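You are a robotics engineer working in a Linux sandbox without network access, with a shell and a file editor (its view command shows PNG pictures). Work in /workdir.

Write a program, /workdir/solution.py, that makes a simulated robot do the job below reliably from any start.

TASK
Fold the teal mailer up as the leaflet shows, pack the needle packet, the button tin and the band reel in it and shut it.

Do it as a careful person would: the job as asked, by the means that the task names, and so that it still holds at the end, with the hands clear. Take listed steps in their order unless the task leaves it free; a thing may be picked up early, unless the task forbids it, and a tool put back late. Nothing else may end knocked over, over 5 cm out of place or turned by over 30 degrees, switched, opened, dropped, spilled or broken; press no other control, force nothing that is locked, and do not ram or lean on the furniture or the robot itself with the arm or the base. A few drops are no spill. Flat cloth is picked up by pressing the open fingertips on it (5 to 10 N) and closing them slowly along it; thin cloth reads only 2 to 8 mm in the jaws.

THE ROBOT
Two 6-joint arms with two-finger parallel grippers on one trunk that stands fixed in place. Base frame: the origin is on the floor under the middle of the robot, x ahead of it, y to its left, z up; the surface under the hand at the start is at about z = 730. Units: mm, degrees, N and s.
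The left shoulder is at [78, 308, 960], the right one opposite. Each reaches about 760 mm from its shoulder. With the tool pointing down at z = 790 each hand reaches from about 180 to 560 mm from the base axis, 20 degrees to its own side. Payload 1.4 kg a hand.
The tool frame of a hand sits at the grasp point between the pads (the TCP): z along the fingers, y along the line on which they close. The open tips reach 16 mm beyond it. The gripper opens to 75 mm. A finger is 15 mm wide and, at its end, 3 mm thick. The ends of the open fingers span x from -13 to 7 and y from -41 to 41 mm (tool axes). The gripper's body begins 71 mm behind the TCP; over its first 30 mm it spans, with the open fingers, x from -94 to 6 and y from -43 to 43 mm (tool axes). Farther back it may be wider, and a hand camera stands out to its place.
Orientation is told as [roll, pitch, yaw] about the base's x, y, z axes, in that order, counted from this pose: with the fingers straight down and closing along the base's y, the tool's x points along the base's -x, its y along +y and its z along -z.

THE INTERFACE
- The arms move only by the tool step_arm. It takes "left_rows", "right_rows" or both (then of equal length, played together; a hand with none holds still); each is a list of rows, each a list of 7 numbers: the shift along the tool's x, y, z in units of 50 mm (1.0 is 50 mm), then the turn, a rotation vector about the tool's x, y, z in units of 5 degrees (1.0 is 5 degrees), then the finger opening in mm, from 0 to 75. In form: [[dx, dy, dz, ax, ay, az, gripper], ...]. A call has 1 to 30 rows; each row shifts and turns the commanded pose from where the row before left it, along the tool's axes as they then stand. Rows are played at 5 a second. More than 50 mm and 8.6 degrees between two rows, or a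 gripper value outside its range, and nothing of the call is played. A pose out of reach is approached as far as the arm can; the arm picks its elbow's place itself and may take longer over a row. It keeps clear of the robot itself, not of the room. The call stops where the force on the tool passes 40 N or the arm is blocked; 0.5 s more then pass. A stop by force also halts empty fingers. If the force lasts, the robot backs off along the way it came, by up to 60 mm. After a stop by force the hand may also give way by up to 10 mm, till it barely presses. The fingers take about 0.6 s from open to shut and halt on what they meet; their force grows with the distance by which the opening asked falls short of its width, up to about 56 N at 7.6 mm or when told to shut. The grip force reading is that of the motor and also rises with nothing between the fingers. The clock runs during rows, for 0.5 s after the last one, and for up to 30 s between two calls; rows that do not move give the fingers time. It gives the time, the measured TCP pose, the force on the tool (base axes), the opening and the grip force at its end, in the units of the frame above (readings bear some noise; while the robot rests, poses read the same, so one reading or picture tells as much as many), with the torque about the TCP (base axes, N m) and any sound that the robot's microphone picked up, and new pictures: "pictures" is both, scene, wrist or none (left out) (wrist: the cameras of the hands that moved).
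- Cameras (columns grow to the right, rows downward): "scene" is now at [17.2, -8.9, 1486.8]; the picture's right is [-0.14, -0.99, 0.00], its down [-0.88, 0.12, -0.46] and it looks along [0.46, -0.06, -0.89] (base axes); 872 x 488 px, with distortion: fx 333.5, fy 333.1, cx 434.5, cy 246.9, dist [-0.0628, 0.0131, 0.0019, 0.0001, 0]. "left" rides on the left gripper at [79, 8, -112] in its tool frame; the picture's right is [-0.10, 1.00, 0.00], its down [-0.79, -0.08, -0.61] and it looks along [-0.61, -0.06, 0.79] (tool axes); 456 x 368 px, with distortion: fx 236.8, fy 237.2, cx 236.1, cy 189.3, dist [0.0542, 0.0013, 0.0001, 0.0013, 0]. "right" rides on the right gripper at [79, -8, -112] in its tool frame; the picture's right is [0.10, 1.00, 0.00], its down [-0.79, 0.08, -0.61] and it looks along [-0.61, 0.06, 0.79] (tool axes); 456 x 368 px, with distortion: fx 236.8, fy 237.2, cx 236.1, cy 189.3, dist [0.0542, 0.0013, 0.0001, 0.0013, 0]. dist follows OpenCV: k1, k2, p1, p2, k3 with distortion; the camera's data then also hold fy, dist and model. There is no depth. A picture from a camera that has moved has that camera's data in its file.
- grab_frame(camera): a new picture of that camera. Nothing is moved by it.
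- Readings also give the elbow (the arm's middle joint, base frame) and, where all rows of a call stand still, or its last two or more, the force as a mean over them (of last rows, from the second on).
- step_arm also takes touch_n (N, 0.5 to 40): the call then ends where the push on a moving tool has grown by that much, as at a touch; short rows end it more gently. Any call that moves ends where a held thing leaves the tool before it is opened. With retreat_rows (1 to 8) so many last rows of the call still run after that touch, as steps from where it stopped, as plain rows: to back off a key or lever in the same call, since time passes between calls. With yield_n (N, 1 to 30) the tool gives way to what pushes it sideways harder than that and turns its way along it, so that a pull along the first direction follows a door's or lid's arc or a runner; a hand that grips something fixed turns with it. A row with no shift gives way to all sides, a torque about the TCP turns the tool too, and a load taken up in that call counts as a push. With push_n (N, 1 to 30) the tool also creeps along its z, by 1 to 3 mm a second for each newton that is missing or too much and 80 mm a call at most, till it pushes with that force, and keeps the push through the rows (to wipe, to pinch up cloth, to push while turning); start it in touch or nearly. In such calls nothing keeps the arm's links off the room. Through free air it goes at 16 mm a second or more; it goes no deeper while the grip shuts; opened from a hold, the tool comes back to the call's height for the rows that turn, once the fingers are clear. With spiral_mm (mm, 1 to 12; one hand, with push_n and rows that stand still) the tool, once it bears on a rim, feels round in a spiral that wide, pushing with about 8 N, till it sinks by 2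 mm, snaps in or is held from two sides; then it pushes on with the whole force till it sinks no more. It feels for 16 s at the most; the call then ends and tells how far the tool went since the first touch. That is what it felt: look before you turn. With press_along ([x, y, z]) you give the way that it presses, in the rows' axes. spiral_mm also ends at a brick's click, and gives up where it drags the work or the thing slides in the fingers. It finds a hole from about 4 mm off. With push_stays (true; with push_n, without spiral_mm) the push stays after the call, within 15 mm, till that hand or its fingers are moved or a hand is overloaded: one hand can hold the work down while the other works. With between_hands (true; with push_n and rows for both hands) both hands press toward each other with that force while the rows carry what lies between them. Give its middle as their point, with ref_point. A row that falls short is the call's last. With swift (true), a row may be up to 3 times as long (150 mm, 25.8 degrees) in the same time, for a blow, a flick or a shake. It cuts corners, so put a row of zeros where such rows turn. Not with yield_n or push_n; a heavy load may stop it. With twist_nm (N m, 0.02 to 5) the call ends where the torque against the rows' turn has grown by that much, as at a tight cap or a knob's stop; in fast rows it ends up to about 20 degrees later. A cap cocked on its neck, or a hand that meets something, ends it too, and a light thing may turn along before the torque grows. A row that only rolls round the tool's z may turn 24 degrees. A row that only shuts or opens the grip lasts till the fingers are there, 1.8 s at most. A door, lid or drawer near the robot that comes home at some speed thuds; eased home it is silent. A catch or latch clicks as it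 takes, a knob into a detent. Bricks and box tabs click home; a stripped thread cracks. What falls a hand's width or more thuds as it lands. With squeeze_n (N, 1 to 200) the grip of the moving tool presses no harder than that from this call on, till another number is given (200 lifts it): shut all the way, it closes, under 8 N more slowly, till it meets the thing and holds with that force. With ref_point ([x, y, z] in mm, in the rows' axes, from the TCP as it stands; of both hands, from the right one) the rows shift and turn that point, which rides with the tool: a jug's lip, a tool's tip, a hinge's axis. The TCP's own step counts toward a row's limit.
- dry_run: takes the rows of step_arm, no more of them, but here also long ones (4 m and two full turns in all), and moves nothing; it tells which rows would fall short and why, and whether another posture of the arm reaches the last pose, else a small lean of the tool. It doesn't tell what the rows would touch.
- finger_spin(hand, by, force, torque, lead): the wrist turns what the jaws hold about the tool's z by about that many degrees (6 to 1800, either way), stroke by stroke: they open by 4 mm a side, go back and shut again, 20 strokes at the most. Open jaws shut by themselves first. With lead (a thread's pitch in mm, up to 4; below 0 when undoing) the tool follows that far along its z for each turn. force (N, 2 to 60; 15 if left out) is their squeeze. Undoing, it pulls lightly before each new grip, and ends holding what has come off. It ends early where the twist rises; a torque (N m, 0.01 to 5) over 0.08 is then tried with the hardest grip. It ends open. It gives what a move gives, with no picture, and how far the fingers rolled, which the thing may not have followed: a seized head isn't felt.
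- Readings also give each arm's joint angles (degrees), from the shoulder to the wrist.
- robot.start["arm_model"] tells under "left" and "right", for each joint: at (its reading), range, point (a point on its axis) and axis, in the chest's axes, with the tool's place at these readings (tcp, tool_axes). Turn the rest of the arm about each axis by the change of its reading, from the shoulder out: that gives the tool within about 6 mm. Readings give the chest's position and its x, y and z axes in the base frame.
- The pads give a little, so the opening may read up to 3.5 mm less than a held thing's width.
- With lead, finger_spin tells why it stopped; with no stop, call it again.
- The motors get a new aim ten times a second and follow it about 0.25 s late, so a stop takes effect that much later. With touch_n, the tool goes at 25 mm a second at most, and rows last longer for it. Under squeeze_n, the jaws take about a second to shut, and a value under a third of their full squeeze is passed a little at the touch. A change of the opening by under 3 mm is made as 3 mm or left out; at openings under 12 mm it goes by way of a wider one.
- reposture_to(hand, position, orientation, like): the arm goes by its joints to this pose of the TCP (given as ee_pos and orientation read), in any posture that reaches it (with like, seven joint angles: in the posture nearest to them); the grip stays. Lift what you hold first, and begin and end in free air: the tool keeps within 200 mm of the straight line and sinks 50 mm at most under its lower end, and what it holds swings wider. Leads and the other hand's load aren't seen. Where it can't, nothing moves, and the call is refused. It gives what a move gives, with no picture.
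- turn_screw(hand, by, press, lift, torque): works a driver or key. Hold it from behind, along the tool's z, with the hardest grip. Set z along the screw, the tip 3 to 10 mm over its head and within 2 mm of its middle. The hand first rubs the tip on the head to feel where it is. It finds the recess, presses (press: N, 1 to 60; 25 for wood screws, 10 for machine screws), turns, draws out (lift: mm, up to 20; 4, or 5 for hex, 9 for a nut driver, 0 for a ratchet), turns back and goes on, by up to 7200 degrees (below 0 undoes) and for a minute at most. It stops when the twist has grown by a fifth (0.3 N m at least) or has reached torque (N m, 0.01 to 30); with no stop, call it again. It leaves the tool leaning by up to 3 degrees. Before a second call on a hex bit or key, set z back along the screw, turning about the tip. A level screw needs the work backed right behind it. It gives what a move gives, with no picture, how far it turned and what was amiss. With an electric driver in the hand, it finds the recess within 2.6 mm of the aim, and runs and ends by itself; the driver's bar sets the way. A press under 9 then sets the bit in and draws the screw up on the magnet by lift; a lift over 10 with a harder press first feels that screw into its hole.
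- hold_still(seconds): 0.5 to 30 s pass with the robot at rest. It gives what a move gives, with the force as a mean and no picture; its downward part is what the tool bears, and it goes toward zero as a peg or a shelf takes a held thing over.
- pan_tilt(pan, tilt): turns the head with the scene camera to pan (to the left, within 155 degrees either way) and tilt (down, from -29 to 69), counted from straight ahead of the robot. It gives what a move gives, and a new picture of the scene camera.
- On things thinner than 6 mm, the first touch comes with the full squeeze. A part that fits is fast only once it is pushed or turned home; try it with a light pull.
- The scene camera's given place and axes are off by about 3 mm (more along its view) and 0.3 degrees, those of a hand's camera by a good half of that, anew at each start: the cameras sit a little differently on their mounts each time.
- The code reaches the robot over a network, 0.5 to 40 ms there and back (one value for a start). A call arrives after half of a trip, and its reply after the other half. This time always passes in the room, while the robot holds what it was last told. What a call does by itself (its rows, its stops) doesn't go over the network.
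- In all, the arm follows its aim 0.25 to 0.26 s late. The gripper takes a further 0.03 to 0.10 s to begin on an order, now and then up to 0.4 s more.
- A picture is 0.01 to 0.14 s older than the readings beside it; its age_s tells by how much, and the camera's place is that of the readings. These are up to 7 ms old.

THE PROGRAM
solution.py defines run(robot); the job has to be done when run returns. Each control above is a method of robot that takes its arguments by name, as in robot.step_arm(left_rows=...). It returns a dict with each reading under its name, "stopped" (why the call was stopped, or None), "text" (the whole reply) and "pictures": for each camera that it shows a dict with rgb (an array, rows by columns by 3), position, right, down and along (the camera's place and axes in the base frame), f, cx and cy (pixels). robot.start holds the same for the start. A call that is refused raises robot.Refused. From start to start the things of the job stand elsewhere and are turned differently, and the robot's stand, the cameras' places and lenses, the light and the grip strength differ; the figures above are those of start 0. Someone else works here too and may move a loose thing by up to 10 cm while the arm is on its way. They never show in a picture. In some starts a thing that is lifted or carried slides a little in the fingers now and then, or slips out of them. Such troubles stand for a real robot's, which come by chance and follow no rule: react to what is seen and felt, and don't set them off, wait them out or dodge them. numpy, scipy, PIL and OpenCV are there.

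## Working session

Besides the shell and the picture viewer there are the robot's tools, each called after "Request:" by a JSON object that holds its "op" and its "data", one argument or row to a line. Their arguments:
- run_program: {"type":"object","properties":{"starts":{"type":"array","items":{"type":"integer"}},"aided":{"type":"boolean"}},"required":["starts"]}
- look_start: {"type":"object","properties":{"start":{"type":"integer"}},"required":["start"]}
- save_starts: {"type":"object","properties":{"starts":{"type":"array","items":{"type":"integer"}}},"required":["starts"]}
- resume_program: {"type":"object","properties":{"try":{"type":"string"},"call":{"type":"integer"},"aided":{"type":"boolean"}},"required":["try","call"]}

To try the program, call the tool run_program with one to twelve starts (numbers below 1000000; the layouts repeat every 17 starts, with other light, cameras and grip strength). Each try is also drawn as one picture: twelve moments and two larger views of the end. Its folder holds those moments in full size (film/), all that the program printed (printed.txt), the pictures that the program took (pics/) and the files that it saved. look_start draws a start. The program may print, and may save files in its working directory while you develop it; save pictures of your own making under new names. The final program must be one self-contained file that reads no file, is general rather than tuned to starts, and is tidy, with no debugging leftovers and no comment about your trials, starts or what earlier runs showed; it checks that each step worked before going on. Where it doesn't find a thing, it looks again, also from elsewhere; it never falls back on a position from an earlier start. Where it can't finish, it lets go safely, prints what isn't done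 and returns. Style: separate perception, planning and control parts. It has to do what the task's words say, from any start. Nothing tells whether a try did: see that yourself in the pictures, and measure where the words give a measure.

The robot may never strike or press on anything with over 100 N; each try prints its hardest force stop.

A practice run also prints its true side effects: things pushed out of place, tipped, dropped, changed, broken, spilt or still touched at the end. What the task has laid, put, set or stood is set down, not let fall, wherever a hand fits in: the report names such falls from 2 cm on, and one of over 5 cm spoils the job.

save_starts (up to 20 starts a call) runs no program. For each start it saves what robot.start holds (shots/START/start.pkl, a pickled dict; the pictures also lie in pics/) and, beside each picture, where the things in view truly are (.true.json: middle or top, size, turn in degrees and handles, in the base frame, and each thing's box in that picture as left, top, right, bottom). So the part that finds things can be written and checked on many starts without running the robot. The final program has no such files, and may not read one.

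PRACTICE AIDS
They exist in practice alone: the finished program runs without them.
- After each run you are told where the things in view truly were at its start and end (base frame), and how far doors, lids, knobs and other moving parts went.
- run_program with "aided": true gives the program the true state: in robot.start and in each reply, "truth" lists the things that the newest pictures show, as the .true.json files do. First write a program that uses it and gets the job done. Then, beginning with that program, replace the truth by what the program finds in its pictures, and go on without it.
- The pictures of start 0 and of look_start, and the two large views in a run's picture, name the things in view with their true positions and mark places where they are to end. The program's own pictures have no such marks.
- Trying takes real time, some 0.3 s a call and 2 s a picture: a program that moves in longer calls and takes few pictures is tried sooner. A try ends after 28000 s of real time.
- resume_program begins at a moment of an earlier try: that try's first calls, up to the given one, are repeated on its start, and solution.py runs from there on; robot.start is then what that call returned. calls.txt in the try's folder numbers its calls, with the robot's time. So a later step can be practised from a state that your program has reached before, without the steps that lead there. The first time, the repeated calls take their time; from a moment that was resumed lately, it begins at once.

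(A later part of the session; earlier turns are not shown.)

```bash
cd /workdir && cat src/e_skills.py src/f_things.py src/g_job.py
```

```text
# ------------------------------------------------------------------------------- skills

def look(rig, *creases, choices=(), cameras=(HEAD,)):
    """Find the mailer anew, with the angles of these creases; gives how far it lay from where it was believed."""
    views = [rig.view(camera) for camera in cameras]
    before, seen = rig.mailer, locate_mailer(views, rig.mailer, creases, choices)
    count, share = agreement(views, seen)
    if count < 25 or share < 0.35:
        raise Failed("the mailer is not seen well enough")
    rig.mailer = seen
    return apart(before, seen)


def angles(name, low, high):
    """Choices for `look`: one crease anywhere in this range."""
    return [{name: angle} for angle in np.arange(low, high + 1, 3.5)]


def expect(rig, changes):
    rig.mailer = rig.mailer.but(changes)


def require(condition, trouble):
    if not condition:
        raise Failed(trouble)


def lower_finger(axes):
    return -int(np.sign(axes[2, 1]))


def go_home(rig, *sides):
    rig.move({side: [home(side)] for side in sides or SIDES}, frame=ROOM, step=35.0, by_joints=True)


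def approach(rig, side, way, *creases, finger=0):
    """Fly to a waypoint by the mailer (`way` gives it), and follow if the mailer has been moved meanwhile."""
    for _ in range(3):
        rig.fly(side, way(), finger=finger)
        moved = look(rig, *creases)
        require(moved < 45, "the mailer has been moved")
        if moved < 8:
            return


def press_down(rig, side, spot, axes, opening, force):
    """Hold the flat card down with the fingertips."""
    approach(rig, side, lambda: To(spot + Z * 50, axes, opening, NO_FORCE))
    rig.go(side, To(spot + Z * 10, axes), To(spot + Z * 2), To(force=-Z * force), step=12.0)


def lift_off(rig, side, height=50):
    rig.go(side, To(force=NO_FORCE), To(rig.tip(side, goal=True)[0] + Z * height))


def shut_on_card(rig, side):
    rig.go(side, To(opening=0))
    require(0.3 < rig.arms[side].gap < 7, f"the {NAME[side]} hand did not get hold of the card")


def let_go_of_card(rig, side, opening, way_out):
    """Ease the push, open, and back off by `way_out`."""
    tip, _ = rig.tip(side, goal=True)
    rig.go(side, To(force=NO_FORCE))
    rig.go(side, To(opening=opening), PAUSE, PAUSE, To(tip + way_out))


def drag(rig, goal, plan):
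    """Slide the flat blank over the table under one fingertip of each hand."""
    start, press = rig.mailer, 6.0
    poses = [between(start, goal, 1.04 * share) for share in np.linspace(0, 1, 2 + int(apart(start, goal) / 12))]
    tracks = {side: [ROOM.local(pose.world(point)) for pose in poses] for side, (point, _) in plan.items()}
    rig.move({side: [To(tracks[side][0] + Z * 50, plan[side][1], 0)] for side in plan},
             frame=ROOM, step=35.0, by_joints=True)
    if look(rig) > 15:
        return
    rig.move({side: [To(track[0] + Z * 8), To(track[0] + Z), To(force=-Z * press)] for side, track in tracks.items()},
             frame=ROOM, step=12.0)
    pulls = {side: (track[-1] - track[0]) / max(10.0, norm(track[-1] - track[0])) * 0.45 * (press + 2)
             for side, track in tracks.items()}
    rig.move({side: [To(force=pulls[side] - Z * press), *[To(spot + Z) for spot in track[1:]], To(force=-Z * press)]
              for side, track in tracks.items()}, frame=ROOM, step=30.0)
    rig.move({side: [To(force=NO_FORCE), To(track[-1] + Z * 50)] for side, track in tracks.items()}, frame=ROOM)
    rig.mailer = goal


def lid_track(side, angle):
    """The lower finger under the side edge of the lid, with the back wall at this angle."""
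    tip = on({"back": angle}, "back", side * np.interp(angle, [0, 16, 60], [66, 60, 55]),
             np.interp(angle, [90, 140], [230, 224]), np.interp(angle, [0, 16, 60, 90], [3, 6, 5, 2]))
    axes = aim(side, np.interp(angle, [45, 90], [90, 120]), np.interp(angle, [0, 15, 45, 100, 143], [45, 55, 58, 55, 40]),
               np.interp(angle, [0, 45, 100, 143], [90, 55, 40, 55]))
    return To(tip, axes, np.interp(angle, [0, 45, 90], [75, 65, 60]), NO_FORCE)


def swing_lid(rig, side, *stations):
    rig.go(side, *[lid_track(side, angle) for angle in stations], finger=lower_finger(lid_track(side, 0).axes), step=25.0)


def work_under_edge(rig, side, edge):
    """Press a fingertip against the card's cut edge, raise it by friction and rock the tip in under it."""
    inward = at(side, -1, 0, 0)

    def axes(tilt, pitch, yaw):
        R = aim(side, 90, tilt, 90)
        return rot(np.cross(R[:, 0], inward) * yaw) @ rot(np.cross(R[:, 0], -Z) * pitch) @ R

    finger = lower_finger(axes(12, 0, 0))
    rig.fly(side, To(edge - inward * 12 + Z * 40, axes(12, 0, -8), 75), finger=finger)
    look(rig, cameras=(HEAD, side))
    for step, *path in (
            (8, To(edge - inward * 10 + Z * 8), To(edge - inward * 10, force=-Z)),
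            (4, To(edge - inward, force=inward - Z), To(force=3.5 * inward - Z)),
            (2, To(force=3.5 * inward), To(edge - inward + Z * 7)),
            (20, To(axes=axes(12, 22, -8)), To(axes=axes(12, 22, 12)), To(axes=axes(35, 22, 12))),
            (4, To(edge + inward * 8 + Z * 7, axes(45, 10, 5), force=2 * inward))):
        rig.go(side, *path, finger=finger, step=step)


def start_back_wall(rig, side):
    """Get under the flat lid and bend the back crease so far that the lid stays off the table."""
    rig.fly(side, To(at(side, 110, 230, 100), aim(side, 70, 15, 70), 75))
    press_down(rig, -side, at(-side, 10, 5, 3), aim(-side, 80, 35), 70, 22)
    work_under_edge(rig, side, at(side, 76.5, 234, 0))
    swing_lid(rig, side, 4, 8, 12, 16)
    look(rig, "back", choices=angles("back", 0, 25))
    require(rig.mailer["back"] > 6, "the finger did not get under the lid")
    swing_lid(rig, side, 25, 35, 45, 55, 55, 45, 35, 25, 14)
    lift_off(rig, -side, 30)
    rig.go(-side, To(at(-side, 172, 0, 50), aim(-side, 70, 38)))
    rig.go(side, To(lid_track(side, 14).tip + at(side, 60, 0, 0)), finger=lower_finger(lid_track(side, 0).axes))
    look(rig, "back", choices=angles("back", 0, 50))


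def press_wall_over(rig, side, wall, x, finger, until):
    """Press a wall that leans far inward down by force till it is at this angle, and give its crease time."""
    outward = 1 if wall == "back" else -1
    push = unit([0, -0.35 * outward, -1])

    def way(angle, force):
        return To(on({wall: angle}, wall, x, outward * 104, 3), force=push * force)

    rig.go(side, way(141, 5), finger=finger, trim=0)
    for force in (10, 13, 16, 19, 22, 25, 26):
        rig.go(side, way(until + 0.5, force), finger=finger, trim=0)
        _, y, z = rig.tip(side, finger)[0]
        if np.degrees(np.arctan2(z - HALF_CARD, outward * y - 54)) > until:
            break
    rig.go(side, way(until - 1.5, 5), finger=finger, trim=0)
    rig.wait(8)


def finish_back_wall(rig, side, until):
    """Swing the lid over the base, then press the back wall itself so far that it springs back to upright."""
    finger = lower_finger(lid_track(side, 0).axes)
    if rig.mailer["back"] < 70:
        entry = lid_track(side, max(12, rig.mailer["back"] - 13))
        rig.fly(side, entry._replace(tip=entry.tip + at(side, 60, 0, 0)), finger=finger)
    press_down(rig, -side, at(-side, 178, 0, 3), aim(-side, 80, 45), 72, 20)
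    if rig.mailer["back"] < 70:
        swing_lid(rig, side, *np.arange(max(12, rig.mailer["back"] - 13), 131, 10), 140)
        rig.wait(5)
        swing_lid(rig, side, 130, 120, 110, 100, 90, 76)
        rig.go(side, To(lid_track(side, 76).tip + at(side, 100, 0, 0)), finger=finger)
        look(rig, "back", "lid", choices=angles("back", 30, 100))
        require(rig.mailer["back"] > 66, "the back wall did not come up")

    def behind(angle, out=4, x=-20):
        return on({"back": angle}, "back", side * x, 106, out)

    def sweep(force, *stations, **options):
        rig.go(side, *[To(behind(a), force=(behind(a, 0) - behind(a, 1)) * force) for a in stations], step=25.0, **options)

    rig.fly(side, To(behind(70, 25, 160) + Z * 50, aim(side, 135, 67, 70), 0))
    rig.go(side, To(behind(70, 25, 100)), To(behind(70, 15)), step=25.0)
    sweep(1.5, 75, 85, 95)
    sweep(2.5, 105, 115, trim=0.6)
    sweep(3, 125, 135, trim=0.6)
    press_wall_over(rig, side, "back", side * -20, 0, until)
    sweep(0, 135, 120, 105, 90, 75)
    rig.go(side, To(behind(70, 25, 100)), To(behind(70, 25, 160) + Z * 50), step=25.0)
    lift_off(rig, -side)
    look(rig, "back", "lid", choices=angles("back", 60, 105))


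def take_by_tuck(rig, side):
    """Pinch the side edge of the upright tuck flap; gives the waypoint of that hold."""
    def hold(back):
        return To(on({"back": back}, "back", side * 56, 238), rot(X * (back - 90)) @ aim(side, 90, 75))

    def lean():
        return rig.mailer["back"] + 0.66 * rig.mailer["lid"]

    approach(rig, side, lambda: To(hold(lean()).tip + at(side, 70, 0, 20), hold(lean()).axes, 70, NO_FORCE), "back", "lid")
    rig.go(side, hold(lean()), step=25.0)
    shut_on_card(rig, side)
    rig.go(side, hold(79))
    expect(rig, {"back": 79})
    return hold(79)


def slide_held(rig, side, goal, lift):
    """Slide the mailer, which this hand holds, to the goal."""
    start, (tip, axes) = rig.mailer, rig.tip(side, goal=True)
    poses = [between(start, goal, share) for share in np.linspace(0, 1, 2 + int(apart(start, goal) / 14))]
    rig.go(side, *[To(start.local(pose.world(tip)) + Z * lift, start.axes.T @ pose.axes @ axes) for pose in poses], step=25.0)
    rig.mailer = poses[-1]


def front_axes(side, tilt):
    return aim(side, 0, tilt, -90) @ rot(Y * -20)


def raise_front_wall(rig, side, goal, until):
    """This hand puts the mailer in place and holds it; the other gets under the front wall and folds it over."""
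    folder, finger = -side, lower_finger(front_axes(-side, 45))

    def sweep(x, force, *stations, **options):
        rig.go(folder, *[To(on({"front": a}, "front", folder * x, -np.interp(a, [20, 50], [99, 104]),
                               np.interp(a, [0, 20, 60], [3, 8, 3])),
                            front_axes(folder, np.interp(a, [0, 20, 90, 140], [45, 46, 45, 35])),
                            np.interp(a, [0, 60, 140], [75, 70, 40]), rot(X * -a) @ Z * force) for a in stations],
               finger=finger, step=25.0, **options)

    rig.fly(folder, To(at(folder, 190, -40, 110), aim(folder, 60, 30), 75))
    flat, back = rig.mailer["front"] < 35, rig.mailer["back"]
    if flat or apart(rig.mailer, goal) > 25:
        take_by_tuck(rig, side)
        slide_held(rig, side, goal, 1)
        look(rig, "back")
        tip, axes = rig.tip(side, goal=True)
        if flat:
            rig.fly(folder, To(at(folder, 120, -120, 90), aim(folder, 30, 25, -40)),
                    To(at(folder, 52, -140, 40), front_axes(folder, 45)), finger=finger)
            rig.go(side, To(tip + Z * 50, rot(X * -7) @ axes))
            rig.go(folder, To(at(folder, 52, -138, 10)), To(at(folder, 50, -104, 10)), finger=finger, step=10.0)
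            rig.move({side: [To(tip + Z * 25), To(tip, axes)],
                      folder: [To(at(folder, 50, -100, 9)), To(at(folder, 50, -98, 8))]}, {folder: finger}, step=10.0)
        rig.go(side, To(opening=70), PAUSE, To(tip + at(side, 40, 0, 0), rot(X * -3) @ aim(side, 90, 66)))
        expect(rig, {"back": back})
    rig.go(side, To(at(side, 150, 35, 170), aim(side, 85, 55)), To(at(side, 150, 0, 120), aim(side, 85, 48), 54))
    if flat:
        rig.go(side, To(at(side, 35, 0, 53), aim(side, 84, 45)), step=35.0)
        look(rig, "back", "front", choices=angles("front", 0, 20))
        rig.go(side, To(at(side, 35, 0, 13)), To(at(side, 35, 0, 5)), To(force=-Z * 22), step=12.0)
        sweep(50, 4, 20)
        for angle in (35, 50, 65, 80, 92):
            sweep(50, 4, angle - 7, angle, trim=0.6)
        sweep(50, 1, 80, 65, 50)
        sweep(50, 0, 35)
        lift_off(rig, side, 30)
        look(rig, "back", "front", choices=angles("front", 0, 70))
        require(rig.mailer["front"] > 30, "the finger did not get under the front wall")
    else:
        rig.fly(folder, To(at(folder, 120, -120, 90), aim(folder, 30, 25, -40)),
                To(at(folder, 52, -150, 50), front_axes(folder, 45)), finger=finger)
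    rig.go(side, To(at(side, 175, 0, 53), aim(side, 72, 37), 72), step=35.0)
    press_down(rig, side, at(side, 175, 0, 3), aim(side, 72, 37), 72, 22)
    sweep(-35, 0, max(25, rig.mailer["front"] - 14))
    sweep(-35, 1.5, *[a for a in (50, 65, 80) if a > rig.mailer["front"]], 86)
    for angle in (92, 107, 122, 137):
        sweep(-35, 3.5, angle - 6, angle, trim=0.6)
    press_wall_over(rig, folder, "front", folder * -30, finger, until)
    sweep(-35, 1, 130, 110, 90)
    sweep(-35, 0, 70)
    rig.go(folder, To(at(folder, -20, -110, 90)), To(at(folder, 120, -100, 120), aim(folder, 45, 30, 30)),
           To(at(folder, 200, -60, 130)), step=30.0)
    lift_off(rig, side, 70)
    look(rig, "back", "front", choices=angles("front", 55, 105))


def seek(rig, kind, near, reach, cameras, floor=TABLE):
    """The thing of this kind that lies nearest to a place, within reach of it, or None."""
    for camera in cameras:
        view, grid = rig.view(camera), grid_around(near, reach + 60, 2.0 if camera == HEAD else 1.25)
        found = find_discs(view, grid, floor) if kind == "disc" else [find_packet(view, grid, floor)]
        found = [thing for thing in found if thing and norm(thing.place[:2] - near[:2]) < reach]
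        if found:
            return min(found, key=lambda thing: norm(thing.place - near))
    return None


def pick_up(rig, thing, side, heading, tilt):
    """Take a thing off the table and lift it a little; gives the thing as it lay."""
    spot, axes = ROOM.local(thing.place), aim(side, heading, tilt)
    rig.fly(side, To(spot + Z * 110, axes, 75), frame=ROOM)
    rig.go(side, To(spot + Z * 55), PAUSE, frame=ROOM)
    seen = seek(rig, thing.kind, thing.place, 25, (side, HEAD))
    require(seen, f"the {thing.kind} is no longer where it was")
    if thing.kind == "packet":
        turn = wrap(seen.yaw - thing.yaw, 180)
        require(abs(turn) < 15, "the packet has been turned")
        axes = rot(Z * turn) @ axes
    spot = ROOM.local(seen.place)
    rig.go(side, To(spot + Z * 30, axes), To(spot + Z * grip_height(axes)), PAUSE, frame=ROOM, step=12.0)
    rig.go(side, To(opening=0), frame=ROOM, squeeze_n=25)
    rig.go(side, To(spot + Z * 22), frame=ROOM, step=10.0)
    check_grip(rig, side, thing)
    return seen


def check_grip(rig, side, thing):
    require(abs(rig.arms[side].gap - thing.width + 1.5) < 5.5, f"the {thing.kind} is not in the hand")


def park(rig, thing, others, floor):
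    """Carry a thing, low over the table, to a place out of the way; gives it as it lies then, or None."""
    grasp = plan_grasp(rig, thing, others)
    parking = grasp and plan_parking(rig, grasp[0], thing, grasp[2], others, floor)
    if not parking:
        return None
    (side, heading, tilt), (place, new_heading) = grasp, parking
    thing = pick_up(rig, thing, side, heading, tilt)
    start, spot, axes = ROOM.local(thing.place), ROOM.local(place), aim(side, new_heading, tilt)
    height = 36 if others and min(distance_to_way(other.place, thing.place, place) for other in others) < 110 else 22
    rig.go(side, To(start + Z * height), frame=ROOM)
    rig.fly(side, *[To(start + (spot - start) * u + Z * height, aim(side, heading + (new_heading - heading) * u, tilt))
                    for u in np.linspace(0, 1, 7)[1:]], frame=ROOM)
    check_grip(rig, side, thing)
    rig.go(side, To(spot + Z * (grip_height(axes) - 1)), PAUSE, frame=ROOM, step=7.0)
    rig.go(side, To(opening=75), PAUSE, PAUSE, To(spot + Z * 40), To(spot + Z * 110), frame=ROOM, squeeze_n=200)
    return Thing(thing.kind, place, side * new_heading)


# ------------------------------------------------------------------------------ the job

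class Job:
    """The stages of the job.  Each one looks at what is there and may be begun again after a failure."""

    def __init__(self, rig):
        self.rig = rig
        self.sightings, self.blanks = [], []
        self.things, self.packed = [], []
        self.foot, self.lead = 900.0, RIGHT

    def stages(self):
        return [("find the mailer and calibrate the arms", self.survey),
                ("put the blank in place", self.place_blank),
                ("fold the back wall up", self.back_wall),
                ("fold the front wall up", self.front_wall)]

    def find_blank(self):
        for pan in (0, 25, -25):
            self.rig.turn_head(pan)
            view = self.rig.view()
            blank = search_mailer(view, Mailer(x=400.0), range(-180, 180, 6), 300)
            blank = fit_mailer([view], blank, {"x": 20, "y": 20, "yaw": 10})[0]
            if agreement([view], blank)[1] > 0.6:
                self.rig.turn_head(0)
                self.rig.mailer, self.foot = blank, leaflet_foot(view, blank)
                return
        raise Failed("the flat mailer is nowhere to be seen")

    def survey(self):
        go_home(self.rig)
        self.find_blank()
        self.calibrate(8)

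    def calibrate(self, count):
        """Show the flat blank to all three cameras and work out how the arms and cameras truly stand."""
        rig, number = self.rig, len(self.blanks)
        views = [rig.view()]
        for side in SIDES:
            for way in survey_poses(rig, side, self.foot, count, number):
                rig.fly(side, way._replace(tip=way.tip + Z * 25), way, PAUSE, frame=ROOM)
                views.append(rig.view(side))
            go_home(rig, side)
        require(look(rig) < 4, "the mailer was moved while the arms were calibrated")
        sightings = [(number, view, *seen) for view in views for seen in [sight_blank(view, rig.mailer)] if seen]
        cameras = collections.Counter(view.shot.camera for _, view, *_ in sightings)
        require(cameras[HEAD] and min(cameras[LEFT], cameras[RIGHT]) >= count / 2, "too few pictures show the blank well")
        self.sightings += sightings
        calibration, self.blanks = rig.calibration.refined(self.sightings, self.blanks + [rig.mailer])
        rig.calibrate(calibration)
        rig.mailer = self.blanks[-1]

    def find_things(self):
        """Look for the things that are not packed yet; where one is missing, look from elsewhere."""
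        rig, found = self.rig, []
        wanted = collections.Counter(disc=2, packet=1) - collections.Counter(thing.kind for thing in self.packed)
        grid = np.meshgrid(np.arange(150.0, 760, 2), np.arange(-620.0, 520, 2), indexing="ij")

        def note(view):
            for thing in [*find_discs(view, grid), find_packet(view, grid)]:
                known = thing is None or any(norm(thing.place[:2] - other.place[:2]) < 35 for other in found + self.packed)
                if not known and sum(other.kind == thing.kind for other in found) < wanted[thing.kind]:
                    found.append(thing)
            return len(found) == sum(wanted.values())

        go_home(rig)
        complete = note(rig.view())
        for side, (ahead, heading) in itertools.product(SIDES, ((330, 40), (430, 0), (300, -50))):
            if not complete:
                rig.fly(side, To(at(side, 310, ahead, 150), aim(side, heading, 5)), PAUSE, frame=ROOM)
                complete = note(rig.view(side)) or note(rig.view())
                go_home(rig, side)
        require(complete, "not all of the things are to be seen")
        self.things = found

    def clear_floor(self, polygons):
        """Park the things that lie on this part of the table."""
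        floor = Floor(polygons)
        self.find_things()
        for index, thing in enumerate(self.things):
            if floor.room(thing.place) < thing.radius + 3:
                self.things[index] = park(self.rig, thing, self.things[:index] + self.things[index + 1:], floor) or thing
                go_home(self.rig)

    def place_blank(self):
        """Clear the table and slide the blank to where one hand can get under its lid."""
        rig = self.rig
        go_home(rig)
        look(rig)
        self.lead = RIGHT if wrap(rig.mailer.yaw + 90) < 0 else LEFT
        goal = self.first_place()
        self.clear_floor(swept(rig.mailer, goal) + WORK_ZONE)
        for _ in range(8):
            look(rig)
            if apart(rig.mailer, goal) < 14:
                break
            steps = (between(rig.mailer, goal, min(1, most / apart(rig.mailer, goal))) for most in (150, 90, 50))
            step, plan = next(((step, plan) for step in steps for plan in [plan_drag(rig, step, self.foot)] if plan),
                              (None, None))
            require(plan, "the hands cannot reach the blank to slide it")
            drag(rig, step, plan)
        require(apart(rig.mailer, goal) < 25, "the blank does not follow the fingers")
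        self.clear_floor(WORK_ZONE)
        if len(self.blanks) < 2:
            look(rig)
            self.calibrate(6)

    def first_place(self):
        return Mailer(x=float(np.clip(self.foot - 285, 312, 338)), y=-5.0 * self.lead, yaw=-90.0 - 30 * self.lead)

    def back_wall(self):
        rig, side = self.rig, self.lead
        look(rig, "back", choices=angles("back", 0, 105))
        if rig.mailer["back"] < 15:
            if apart(rig.mailer, self.first_place()) > 25:
                self.place_blank()
            start_back_wall(rig, side)
            require(rig.mailer["back"] > 15, "the back crease did not take")
        for until in (147, 150, 153):
            if rig.mailer["back"] < 85.5:
                finish_back_wall(rig, side, until)
        require(rig.mailer["back"] > 83, "the back wall does not stay upright")

    def front_wall(self):
        rig = self.rig
        look(rig, "back", "lid", "front", choices=angles("front", 0, 105))
        for until in (147, 150, 153):
            if rig.mailer["front"] < 85.5:
                raise_front_wall(rig, self.lead, Mailer(x=437.0, yaw=-90.0), until)
        require(rig.mailer["front"] > 83, "the front wall does not stay upright")


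def withdraw(rig):
    """Let go, and take both hands away from the work."""
    rig.move({side: [To(force=NO_FORCE)] for side in SIDES})
    rig.move({side: [To(opening=min(75, arm.gap + 25) if arm.opening < arm.gap + 1 else arm.opening), PAUSE, PAUSE]
              for side, arm in rig.arms.items()}, squeeze_n=200)
    for side in SIDES:
        tip, axes = rig.tip(side, goal=True, frame=ROOM)
        for way_out in (-axes[:, 2] * 70 + Z * 20, -axes[:, 2] * 40 + Z * 20, Z * 60):
            try:
                rig.go(side, To(tip + way_out * (tip[2] < 215)), frame=ROOM)
                break
            except Failed:
                continue
    go_home(rig)


def attempt(rig, stage, tries=4):
    """Run a stage; after a failure take the hands away and begin it again."""
    for left in reversed(range(tries)):
        try:
            return stage()
        except Failed as trouble:
            print(f"{trouble}; {'trying again' if left else 'giving up'}")
            withdraw(rig)
    raise Failed("no try is left")


def run(robot):
    job = Job(Rig(robot))
    stages = job.stages()
    for number, (_, stage) in enumerate(stages):
        try:
            attempt(job.rig, stage)
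        except (Failed, robot.Refused) as trouble:
            print(f"Stopped: {trouble}. Not done: " + "; ".join(name for name, _ in stages[number:]))
            return
    print("The mailer is folded, packed and shut.")
```

```bash
cd /workdir && cat src/b_perception.py src/b_things.py src/b_zcal.py
```

```text
# --------------------------------------------------------------------------- perception

FINGER_HULL = [(9, -2, 18), (9, 5, 18), (-7, -2, 18), (-7, 5, 18), (9, -2, -68), (12, 26, -62), (9, 22, -85),
               (-85, -2, -62), (-85, 26, -62)]
PALM_HULL = [(x, y, z) for x, z in ((10, -65), (-98, -65), (25, -100)) for y in (-48, 48)]


class View:
    """An undistorted picture with its camera, and a map of how teal each pixel is."""

    def __init__(self, picture, position, axes):
        self.K = np.array([[picture["f"], 0, picture["cx"]], [0, picture.get("fy", picture["f"]), picture["cy"]],
                           [0, 0, 1.0]])
        self.position, self.axes = position, axes
        rgb = np.asarray(picture["rgb"], np.float32)
        self.size = rgb.shape[1], rgb.shape[0]
        maps = cv2.initUndistortRectifyMap(self.K, np.array(picture.get("dist", [0] * 5), float), None, self.K,
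                                           self.size, cv2.CV_32FC1)
        self.rgb = cv2.remap(rgb, *maps, cv2.INTER_CUBIC).clip(0, 255)
        self.clear = cv2.erode(cv2.remap(np.ones(rgb.shape[:2], np.uint8), *maps, cv2.INTER_NEAREST),
                               np.ones((5, 5), np.uint8), borderValue=0)
        smooth = cv2.GaussianBlur(self.rgb, (0, 0), 0.5)
        cyan = (smooth[..., 1] + smooth[..., 2]) / 2
        chroma = cyan - smooth[..., 0]
        purity = ((chroma / (cyan + smooth[..., 0] + 10) - 0.06) / 0.3).clip(0, 1)
        nearby = cv2.dilate(chroma * (purity > 0.7), np.ones((5, 5), np.uint8))
        self.teal = np.maximum(purity ** 2, np.where(nearby > 15, chroma / np.maximum(nearby, 15), 0).clip(0, 1))

    def in_camera(self, points):
        return (np.asarray(points, float) - self.position) @ self.axes

    def pixels(self, in_camera):
        image = in_camera @ self.K.T
        return image[..., :2] / np.maximum(image[..., 2:], 1e-3)

    def project(self, points):
        return self.pixels(self.in_camera(points))

    def on_plane(self, pixel, height):
        ray = self.axes @ np.linalg.solve(self.K, [*pixel, 1.0])
        return self.position + ray * (height - self.position[2]) / ray[2]

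    def hide(self, centres, radii):
        """Mark what lies behind these spheres as unseen."""
        centres = self.in_camera(centres)
        for centre, pixel, radius in zip(centres, self.pixels(centres), radii):
            if centre[2] > radius + 10 and np.abs(pixel).max() < 3000:
                size = self.K[0, 0] * radius * norm(centre) / centre[2] ** 2
                cv2.circle(self.clear, tuple(int(round(c)) for c in pixel), int(size + 1), 0, -1)

    def hide_gripper(self, p, R, opening):
        """Mark what lies behind the fingers and the palm of a gripper with this TCP pose as unseen."""
        fingers = [[(x, f * (opening / 2 + y), z) for x, y, z in FINGER_HULL] for f in (-1, 1)]
        for hull in (*fingers, PALM_HULL):
            corners = self.in_camera(np.array(hull) @ R.T + p)
            if corners[:, 2].min() > 5:
                cv2.fillConvexPoly(self.clear, cv2.convexHull(self.pixels(corners).clip(-3000, 3000).astype(np.int32)), 0)

    def from_above(self, image, height, grid):
        """The image laid out on a level plane; rows run along the base's x, columns along its y."""
        pixels = self.project(np.dstack([*grid, np.full_like(grid[0], height)])).astype(np.float32)
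        return cv2.remap(image.astype(np.float32), pixels[..., 0], pixels[..., 1], cv2.INTER_LINEAR)


def told_pose(picture):
    """The camera's place and axes as the robot tells them."""
    u, _, vt = np.linalg.svd(np.array([picture["right"], picture["down"], picture["along"]], float).T)
    return np.array(picture["position"], float), u @ vt


def _outline_pieces(length=6.0):
    """Short pieces of all panel outlines: panel number, both ends, and whether the card is cut there."""
    creases = {name: [PANELS[name][1:3]] * (PANELS[name][0] is not None)
               + [child[1:3] for child in PANELS.values() if child[0] == name] for name in PANELS}
    pieces = []
    for number, (name, (_, _, _, outline)) in enumerate(PANELS.items()):
        outline = np.array(outline, float)
        for a, b in zip(outline, np.roll(outline, -1, 0)):
            ends = np.linspace(a, b, max(1, round(norm(b - a) / length)) + 1)
            cut = not any(abs((a - p) @ d) + abs((b - p) @ d) < 0.1 for p, d in creases[name])
            pieces += [(number, *p, 0, *q, 0, cut) for p, q in zip(ends, ends[1:])
                       if not (name == "front" and cut and abs(p[0] + q[0]) / 2 < THUMB_NOTCH)]
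    pieces = np.array(pieces, float)
    return pieces[:, 0].astype(int), pieces[:, 1:4], pieces[:, 4:7], pieces[:, 7] > 0


PIECE_PANEL, PIECE_START, PIECE_END, PIECE_CUT = _outline_pieces()
PANEL_NAMES = list(PANELS)
OUTLINES = [np.c_[np.array(panel[3], float), np.zeros(len(panel[3]))] for panel in PANELS.values()]


def panels_in_camera(view, mailer):
    """Axes and origins of all panels in the camera's frame."""
    frames = list(panel_frames(mailer.folds).values())
    return (view.axes.T @ mailer.axes @ np.array([R for R, _ in frames]),
            view.in_camera(mailer.world([t for _, t in frames])))


def place_pieces(frames, flat):
    return np.einsum("nij,nj->ni", frames[0][PIECE_PANEL], flat) + frames[1][PIECE_PANEL]


def unhidden(frames, points):
    """Which of the pieces' points (camera frame) no other panel covers."""
    seen = points[:, 2] > 30
    for number, (R, t, outline) in enumerate(zip(*frames, OUTLINES)):
        share = (t @ R[:, 2]) / (points @ R[:, 2] + 1e-9)
        hit = (points * share[:, None] - t) @ R[:, :2]
        edges = np.roll(outline, -1, 0) - outline
        sides = hit @ np.array([-edges[:, 1], edges[:, 0]]) - (outline[:, 1] * edges[:, 0] - outline[:, 0] * edges[:, 1])
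        inside = (sides > 0).all(1) | (sides < 0).all(1)
        seen &= ~(inside & (share > 0) & ((1 - share) * points[:, 2] > 2.5) & (PIECE_PANEL != number))
    return seen


def clip_near(polygon, near=25.0):
    kept = []
    for a, b in zip(polygon, np.roll(polygon, -1, 0)):
        if a[2] > near:
            kept.append(a)
        if (a[2] > near) != (b[2] > near):
            kept.append(a + (b - a) * (near - a[2]) / (b[2] - a[2]))
    return np.array(kept)


def draw_mailer(view, mailer, zoom=3):
    """The teal map the mailer would give, each piece's lift to its near face, and which pieces show."""
    frames = panels_in_camera(view, mailer)
    facing = -HALF_CARD * np.sign(np.einsum("ni,ni->n", frames[0][:, :, 2], frames[1]))
    canvas = np.zeros((view.size[1] * zoom, view.size[0] * zoom), np.uint8)

    def fill(polygon, value):
        corners = ((view.pixels(polygon) + 0.5) * zoom - 0.5).clip(-20000, 20000)
        cv2.fillConvexPoly(canvas, (corners * 16).round().astype(np.int32), value, shift=4)

    for R, t, outline, lift in zip(*frames, OUTLINES, facing):
        for face in (lift, 0.0):
            polygon = clip_near((outline + Z * face) @ R.T + t)
            if len(polygon) > 2:
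                fill(polygon, 255)
    lift = facing[PIECE_PANEL, None] * Z
    middle = (PIECE_START + PIECE_END) / 2
    seen = unhidden(frames, place_pieces(frames, middle + lift))
    quads = np.stack([place_pieces(frames, flat) for flat in
                      (PIECE_START + lift, PIECE_END + lift, PIECE_END - lift, PIECE_START - lift)], 1)
    outward = np.cross(PIECE_END - PIECE_START, Z)
    outward *= np.sign(np.einsum("ni,ni->n", outward, middle - np.array([o.mean(0) for o in OUTLINES])[PIECE_PANEL]))[:, None]
    toward = np.einsum("ni,ni->n", place_pieces(frames, middle + outward) - quads.mean(1), quads.mean(1)) < 0
    for quad in quads[seen & PIECE_CUT & toward]:
        fill(quad, 0)
    return cv2.resize(canvas, view.size, interpolation=cv2.INTER_AREA).astype(np.float32) / 255, lift, seen


class Edges:
    """The mailer's visible edges, each sought in the picture along its normal within `reach` pixels."""

    def __init__(self, view, mailer, reach):
        self.view = view
        self.drawn, lift, seen = draw_mailer(view, mailer)
        self.flat = (PIECE_START + PIECE_END) / 2 + lift
        frames = panels_in_camera(view, mailer)
        pixel = view.pixels(place_pieces(frames, self.flat))
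        along = view.pixels(place_pieces(frames, PIECE_END + lift)) - pixel
        length = np.linalg.norm(along, axis=1, keepdims=True) + 1e-9
        self.normal = along[:, ::-1] * [1, -1] / length
        step = max(0.5, reach / 10)
        half, shifts = 6, int(round(reach / step))

        def profiles(image, count, blur=0.0):
            image = cv2.GaussianBlur(image, (0, 0), blur) if blur else image
            spots = pixel[:, None] + np.arange(-count, count + 1)[:, None] * step * self.normal[:, None]
            spots = spots.clip(-9999, 9999).astype(np.float32)
            return cv2.remap(image, spots[..., 0], spots[..., 1], cv2.INTER_LINEAR)

        expected = profiles(self.drawn, half, np.hypot(0.7, step * 0.7))
        expected -= expected.mean(1, keepdims=True)
        power = (expected ** 2).sum(1)
        windows = np.lib.stride_tricks.sliding_window_view
        found = windows(profiles(view.teal, half + shifts, step * 0.7), 2 * half + 1, 1)
        found = found - found.mean(2, keepdims=True)
        product = np.einsum("nsk,nk->ns", found, expected)
        match = product / np.sqrt((power[:, None] + 1e-6) * ((found ** 2).sum(2) + 0.08 * power[:, None] + 0.01))
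        clear = windows(profiles(view.clear.astype(np.float32), half + shifts), 2 * half + 1, 1)[..., 2:-2].min(2) > 0.5
        best = (np.where(clear, match, -1) - 0.08 * np.linspace(-1, 1, 2 * shifts + 1) ** 2).argmax(1)
        inner = best.clip(1, 2 * shifts - 1)
        before, peak, after = (match[np.arange(len(best)), inner + k] for k in (-1, 0, 1))
        self.shift = (inner - shifts + (0.5 * (after - before) / np.maximum(2 * peak - before - after, 1e-3))
                      .clip(-1, 1)) * step
        self.target = pixel + self.shift[:, None] * self.normal
        self.expected = seen & (power > 0.06) & clear[:, shifts] & (length[:, 0] > 0.4)
        self.found = self.expected & (peak > 0.7) & (best == inner)
        self.weight = np.sqrt((power * length[:, 0]).clip(0, 1))[self.found]

    def misses(self, mailer):
        """How many pixels each edge that was found lies from where this mailer would have it."""
        pixel = self.view.pixels(place_pieces(panels_in_camera(self.view, mailer), self.flat))
        return ((pixel - self.target) * self.normal).sum(1)[self.found]


def agreement(views, mailer, names=PANEL_NAMES):
    """How many edge pieces of these panels should show, and the share of them that is in its place."""
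    chosen = np.isin(PIECE_PANEL, [PANEL_NAMES.index(name) for name in names])
    expected = in_place = 0
    for edges in (Edges(view, mailer, 2.5) for view in views):
        expected += (chosen & edges.expected).sum()
        in_place += (chosen & edges.found & (np.abs(edges.shift) < 1.3)).sum()
    return int(expected), in_place / max(1, expected)


def fit_mailer(views, mailer, spread, reaches=(8, 4, 2.5, 2.5)):
    """Refine the values named in `spread` (name: prior deviation); gives the mailer and the information."""
    names, sigma = list(spread), np.array(list(spread.values()), float)
    prior = np.array([mailer[name] for name in names])
    values, information = prior.copy(), np.diag(sigma ** -2)

    def with_values(v):
        return mailer.but(dict(zip(names, v)))

    for reach in reaches:
        edges = [Edges(view, with_values(values), reach) for view in views]
        sureness = np.concatenate([e.weight for e in edges])
        if len(sureness) < 8:
            break
        nudged = [with_values(values + d) for d in np.vstack([np.zeros(len(names)), 0.1 * np.eye(len(names))])]
        misses, *others = [np.concatenate([e.misses(m) for e in edges]) for m in nudged]
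        slope = (np.array(others) - misses).T / 0.1
        step = np.zeros(len(names))
        for scale in reach * np.array([1.0, 0.5, 0.3, 0.2, 0.2]):
            weight = (sureness / (1 + ((misses + slope @ step) / scale) ** 2) / max(0.5, reach / 5)) ** 2
            information = slope.T @ (slope * weight[:, None]) + np.diag(sigma ** -2)
            step = -np.linalg.solve(information, slope.T @ (weight * misses) + (values - prior) / sigma ** 2)
        values = values + step
    return with_values(values), information


def table_grid(cell):
    return np.meshgrid(np.arange(60.0, 900, cell), np.arange(-640.0, 640, cell), indexing="ij")


def search_mailer(view, mailer, turns, distance, cell=5.0):
    """The pose, within a distance and these turns of the given one, whose outline fits the teal best."""
    grid = table_grid(cell)
    seen = view.from_above((2 * view.teal - 1) * view.clear, TABLE, grid)
    reach = int(distance / cell)
    seen = cv2.copyMakeBorder(seen, reach, reach, reach, reach, cv2.BORDER_CONSTANT, value=0)
    best = (-np.inf, mailer)
    for turn in turns:
        turned = mailer.but(yaw=mailer.yaw + turn)
        drawn = view.from_above(draw_mailer(view, turned, 1)[0], TABLE, grid)
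        _, score, _, (column, row) = cv2.minMaxLoc(cv2.matchTemplate(seen, drawn, cv2.TM_CCORR))
        if score > best[0]:
            best = (score, turned.but(x=mailer["x"] + (row - reach) * cell, y=mailer["y"] + (column - reach) * cell))
    return best[1]


def likeness(views, mailer):
    """How well a mailer explains the views: edges found, less edges missed and teal out of place."""
    total = 0.0
    for view in views:
        edges = Edges(view, mailer, 3.0)
        near = edges.found * (1 - 0.1 * edges.shift ** 2)
        total += (2 * near - edges.expected).sum() - 0.25 * (view.clear * (edges.drawn - view.teal) ** 2).sum()
    return total


def locate_mailer(views, mailer, creases, choices):
    """The mailer's pose and these creases' angles, fitted from the likeliest of the choices (changes of values)."""
    pose = {"x": 8, "y": 8, "yaw": 4}
    spread = {**pose, **dict.fromkeys(creases, 4)}

    def fitted(guess):
        guess = fit_mailer(views, guess, pose, (6, 3))[0]
        guess = max((guess.but(choice) for choice in choices or [{}]), key=lambda m: likeness(views, m))
        return fit_mailer(views, guess, spread, (4, 2.5, 2.5))[0]

    best = fitted(mailer)
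    if agreement(views, best)[1] < 0.6:
        moved = fitted(search_mailer(views[0], mailer, range(-32, 33, 4), 130))
        best = max(best, moved, key=lambda m: likeness(views, m))
    return best


THING_HEIGHT = 16.0
DISC_RADIUS = 25.5
PACKET_HALF = np.array([37.5, 18.0])


class Thing(collections.namedtuple("Thing", "kind place yaw")):
    """The packet or one of the two discs (tin, reel): the middle of its foot, and the packet's long axis."""

    @property
    def radius(self):
        return norm(PACKET_HALF) if self.kind == "packet" else DISC_RADIUS

    @property
    def width(self):
        return 2 * (PACKET_HALF[1] if self.kind == "packet" else DISC_RADIUS)


def grid_around(centre, reach, cell):
    return np.meshgrid(*[c + np.arange(-reach, reach + cell, cell) for c in centre[:2]], indexing="ij")


def outline_score(image, clear, cell, points, normals, step):
    """For each grid cell, how much of an outline centred there has a drop of `step` in the image across it."""
    def shifted(layer, by):
        return cv2.warpAffine(layer, np.float32([[1, 0, -by[1] / cell], [0, 1, -by[0] / cell]]), layer.shape[::-1])

    total = np.zeros_like(image)
    for point, normal in zip(points, normals):
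        drop = shifted(image, point - 2.5 * normal) - shifted(image, point + 2.5 * normal)
        total += np.tanh(drop / step) * (shifted(clear, point + 2.5 * normal) > 0.9)
    return total / len(points)


def peak_middle(score, grid, cell):
    """The best score, and the middle of its peak."""
    row, column = np.unravel_index(score.argmax(), score.shape)
    near = np.hypot(grid[0] - grid[0][row, column], grid[1] - grid[1][row, column]) < 4 + cell
    weight = np.maximum(score - score.max() + 0.1, 0) * near
    return float(score.max()), np.array([(axis * weight).sum() / weight.sum() for axis in grid])


def find_discs(view, grid, floor=TABLE, least=0.72):
    """Round white tops of the discs' size that bear print, the clearest first."""
    cell = grid[0][1, 0] - grid[0][0, 0]
    rgb = np.log(view.from_above(view.rgb, floor + THING_HEIGHT, grid) + 10)
    clear = view.from_above(view.clear, floor + THING_HEIGHT, grid)
    normals = np.array([rot(Z * angle)[:2, 0] for angle in range(0, 360, 12)])
    score = outline_score(rgb[..., :2].mean(2), clear, cell, DISC_RADIUS * normals, normals, 0.08)
    discs = []
    while score.max() > least:
        _, place = peak_middle(score, grid, cell)
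        distance = np.hypot(grid[0] - place[0], grid[1] - place[1])
        red, green, blue = rgb[(distance < DISC_RADIUS - 4) & (clear > 0.9)].T
        if len(red) > 20:
            white = abs(np.median(red - green)) < 0.15 and np.median(red - blue) < 0.4
            bright = np.median(green) > np.percentile(rgb[..., 1][clear > 0.9], 30)
            printed = np.ptp(np.percentile(green, [8, 75])) > 0.05 and np.ptp(np.percentile(red - green, [20, 92])) > 0.018
            if white and bright and printed:
                discs.append(Thing("disc", np.r_[place, floor], 0.0))
        score[distance < 1.7 * DISC_RADIUS] = 0
    return discs


def find_packet(view, grid, floor=TABLE):
    """The yellow box with its white label, or None."""
    cell = grid[0][1, 0] - grid[0][0, 0]
    red, green, blue = np.moveaxis(view.from_above(view.rgb, floor + THING_HEIGHT, grid), 2, 0)
    clear = view.from_above(view.clear, floor + THING_HEIGHT, grid)
    yellow = (((np.minimum(red, 1.3 * green) - blue) / (red + blue + 20) - 0.15) / 0.2).clip(0, 1) * (red > green) * clear
    patches = cv2.dilate((yellow > 0.5).astype(np.uint8), np.ones((3, 3), np.uint8))
    count, _, stats, middles = cv2.connectedComponentsWithStats(patches)
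    best = (0.5, None)
    for label in [n for n in range(1, count) if 500 < stats[n, cv2.CC_STAT_AREA] * cell ** 2 < 9000]:
        column, row = middles[label].round().astype(int)
        half = int(75 / cell)
        window = np.s_[max(0, row - half):row + half, max(0, column - half):column + half]
        local = [axis[window] for axis in grid]
        top = np.array([grid[0][row, column], grid[1][row, column], floor + THING_HEIGHT])
        foot = view.on_plane(view.project(top - Z * THING_HEIGHT), top[2])[:2] - top[:2]

        def fit(yaw):
            points, normals = packet_outline(yaw, foot)
            return (*peak_middle(outline_score(yellow[window], clear[window], cell, points, normals, 0.5), local, cell), yaw)

        yaw = max(map(fit, range(0, 180, 8)), key=lambda f: f[0])[2]
        fits = [fit(yaw + turn) for turn in np.arange(-8, 8.1, 2)]
        score, place, _ = max(fits, key=lambda f: f[0])
        if score > best[0]:
            yaw = np.average([f[2] for f in fits], weights=[max(0.0, f[0] - score + 0.06) for f in fits])
            best = (score, Thing("packet", np.r_[place, floor], yaw))
    return best[1]


def packet_outline(yaw, foot):
    """Points and normals of the packet's outline on the plane of its top, where its foot is seen shifted."""
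    points, normals = [], []
    for quarter in range(4):
        normal, along = rot(Z * (yaw + 90 * quarter))[:2, :2].T
        depth, length = PACKET_HALF[::(-1) ** quarter]
        for u in np.linspace(4 - length, length - 4, int(length / 4.5)):
            points.append(normal * depth + along * u + foot * (foot @ normal > 0))
            normals.append(normal)
    return np.array(points), np.array(normals)


def leaflet_foot(view, blank):
    """How far ahead the leaflet stands: a little short of the nearest teal that is not the blank's."""
    grid = table_grid(4.0)
    own = cv2.dilate(view.from_above(draw_mailer(view, blank, 1)[0], TABLE, grid), np.ones((9, 9), np.uint8))
    other = (view.from_above(view.teal * view.clear, TABLE, grid) > 0.6) & (own < 0.1) & (np.abs(grid[1]) < 350)
    other = cv2.erode(other.astype(np.uint8), np.ones((5, 5), np.uint8)) * (grid[0] > 520)
    return grid[0][other > 0].min(initial=900.0) - 25


class ArmErrors:
    """How an arm truly stands at given joint angles.

    The values are six joint offsets, a shift and a tilt of the whole arm, and a shift and a turn
    of its camera's seat.  The shift counts from the TCP's place in the usual posture.
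    """

    MEAN = np.array([0, 0, 0.2, -0.5, -0.6, 0, 0, 0, 0, 0, -1, 0, 0, 0, 0, 0, -0.15, 0])
    SPREAD = np.array([0.8, 0.4, 0.4, 2.5, 2, 2.2, 3.5, 3, 2, 0.3, 0.35, 0.2, 2, 1.5, 1.5, 0.2, 0.2, 0.15])
    SAG = np.array([0, 0.06, 0.07, 0.38, 1.0, 0])
    USUAL = np.array([0.0, 25, 80, 72, 90, 0])

    def __init__(self, chain, values=MEAN):
        self.chain, self.offset, self.seat = chain, values[:6], values[12:]
        self.tilt, self.shift = rot(values[9:12]), np.zeros(3)
        self.shift = chain.pose(self.USUAL)[0] + values[6:9] - self.tool_pose(self.USUAL)[0]

    def bend(self, q):
        return self.offset + self.SAG * self.chain.gravity(q)

    def tool_pose(self, q):
        p, R = self.chain.pose(q + self.bend(q))
        return self.tilt @ p + self.shift, self.tilt @ R

    def spheres(self, q, opening):
        centres, radii = self.chain.spheres(q + self.bend(q), opening)
        return centres @ self.tilt.T + self.shift, radii

    def joints_for(self, p, R, seed=None):
        """The joint angles at which the TCP truly has this pose, and the error left."""
        q, error = self.chain.solve(self.tilt.T @ (p - self.shift), self.tilt.T @ R,
                                    None if seed is None else seed + self.offset)
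        return q - self.bend(q - self.offset), error


Shot = collections.namedtuple("Shot", "camera joints seat")
Shot.__doc__ = "How a picture was taken: `seat` is the camera's told place and axes, for a hand's in tool axes."


class Calibration:
    """The errors of both arms and of the head camera, found from pictures of the flat blank."""

    MEAN = np.r_[ArmErrors.MEAN, ArmErrors.MEAN, np.zeros(6)]
    SPREAD = np.r_[ArmErrors.SPREAD, ArmErrors.SPREAD, 3, 3, 5, 0.3, 0.3, 0.3]
    MODEL_NOISE = np.diag([0.3, 0.3, 0.3, 0.06, 0.06, 0.06]) ** 2

    def __init__(self, chains, values=MEAN):
        self.chains, self.values = chains, values
        self.arms = {LEFT: ArmErrors(chains[LEFT], values[:18]), RIGHT: ArmErrors(chains[RIGHT], values[18:36])}

    def camera_pose(self, shot):
        if shot.camera == HEAD:
            seat = self.values[36:]
            return shot.seat[0] + shot.seat[1] @ seat[:3], shot.seat[1] @ rot(seat[3:])
        (p, R), seat = self.arms[shot.camera].tool_pose(shot.joints), self.arms[shot.camera].seat
        return p + R @ (shot.seat[0] + seat[:3]), R @ rot(seat[3:]) @ shot.seat[1]

    def refined(self, sightings, blanks):
        """The calibration and the blank's poses that fit best.

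        A sighting is (number of the blank's pose, view, the blank as it appears there, information).
        """
        weights = [np.linalg.cholesky(np.linalg.inv(4 * np.linalg.inv(sighting[3]) + self.MODEL_NOISE)).T
                   for sighting in sightings]

        def unpack(x):
            moves = x[len(self.MEAN):].reshape(-1, 3)
            return (Calibration(self.chains, self.MEAN + self.SPREAD * x[:len(self.MEAN)]),
                    [b.but(x=b["x"] + dx, y=b["y"] + dy, yaw=b.yaw + turn) for b, (dx, dy, turn) in zip(blanks, moves)])

        def misfit(x):
            calibration, poses = unpack(x)
            misses = [x[:len(self.MEAN)], x[len(self.MEAN):] / 100]
            for (number, view, apparent, _), weight in zip(sightings, weights):
                position, axes = calibration.camera_pose(view.shot)
                turn = view.axes @ axes.T
                shift = view.position + turn @ (poses[number].origin - position) - apparent.origin
                tilt = rot(-Z * apparent.yaw) @ rot_vector(turn @ poses[number].axes @ apparent.axes.T)
                miss = weight @ np.r_[shift, tilt]
                misses.append(miss / (1 + miss @ miss / 16) ** 0.25)
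            return np.concatenate(misses)

        start = np.r_[(self.values - self.MEAN) / self.SPREAD, np.zeros(3 * len(blanks))]
        return unpack(least_squares(misfit, start, max_nfev=8).x)


def sight_blank(view, blank):
    """Where the flat blank appears in this view and how sharply that is known, or None."""
    spread = {"x": 30, "y": 30, "z": 30, "roll": 6, "pitch": 6, "yaw": 6}
    fits = [fit_mailer([view], guess, spread, (16, 8, 4, 2.5, 2.5, 2.5))
            for guess in (blank, search_mailer(view, blank, range(-6, 7, 3), 60))]
    apparent, information = max(fits, key=lambda fit: agreement([view], fit[0])[1])
    count, share = agreement([view], apparent)
    return (apparent, information) if count > 80 and share > 0.7 else None
```

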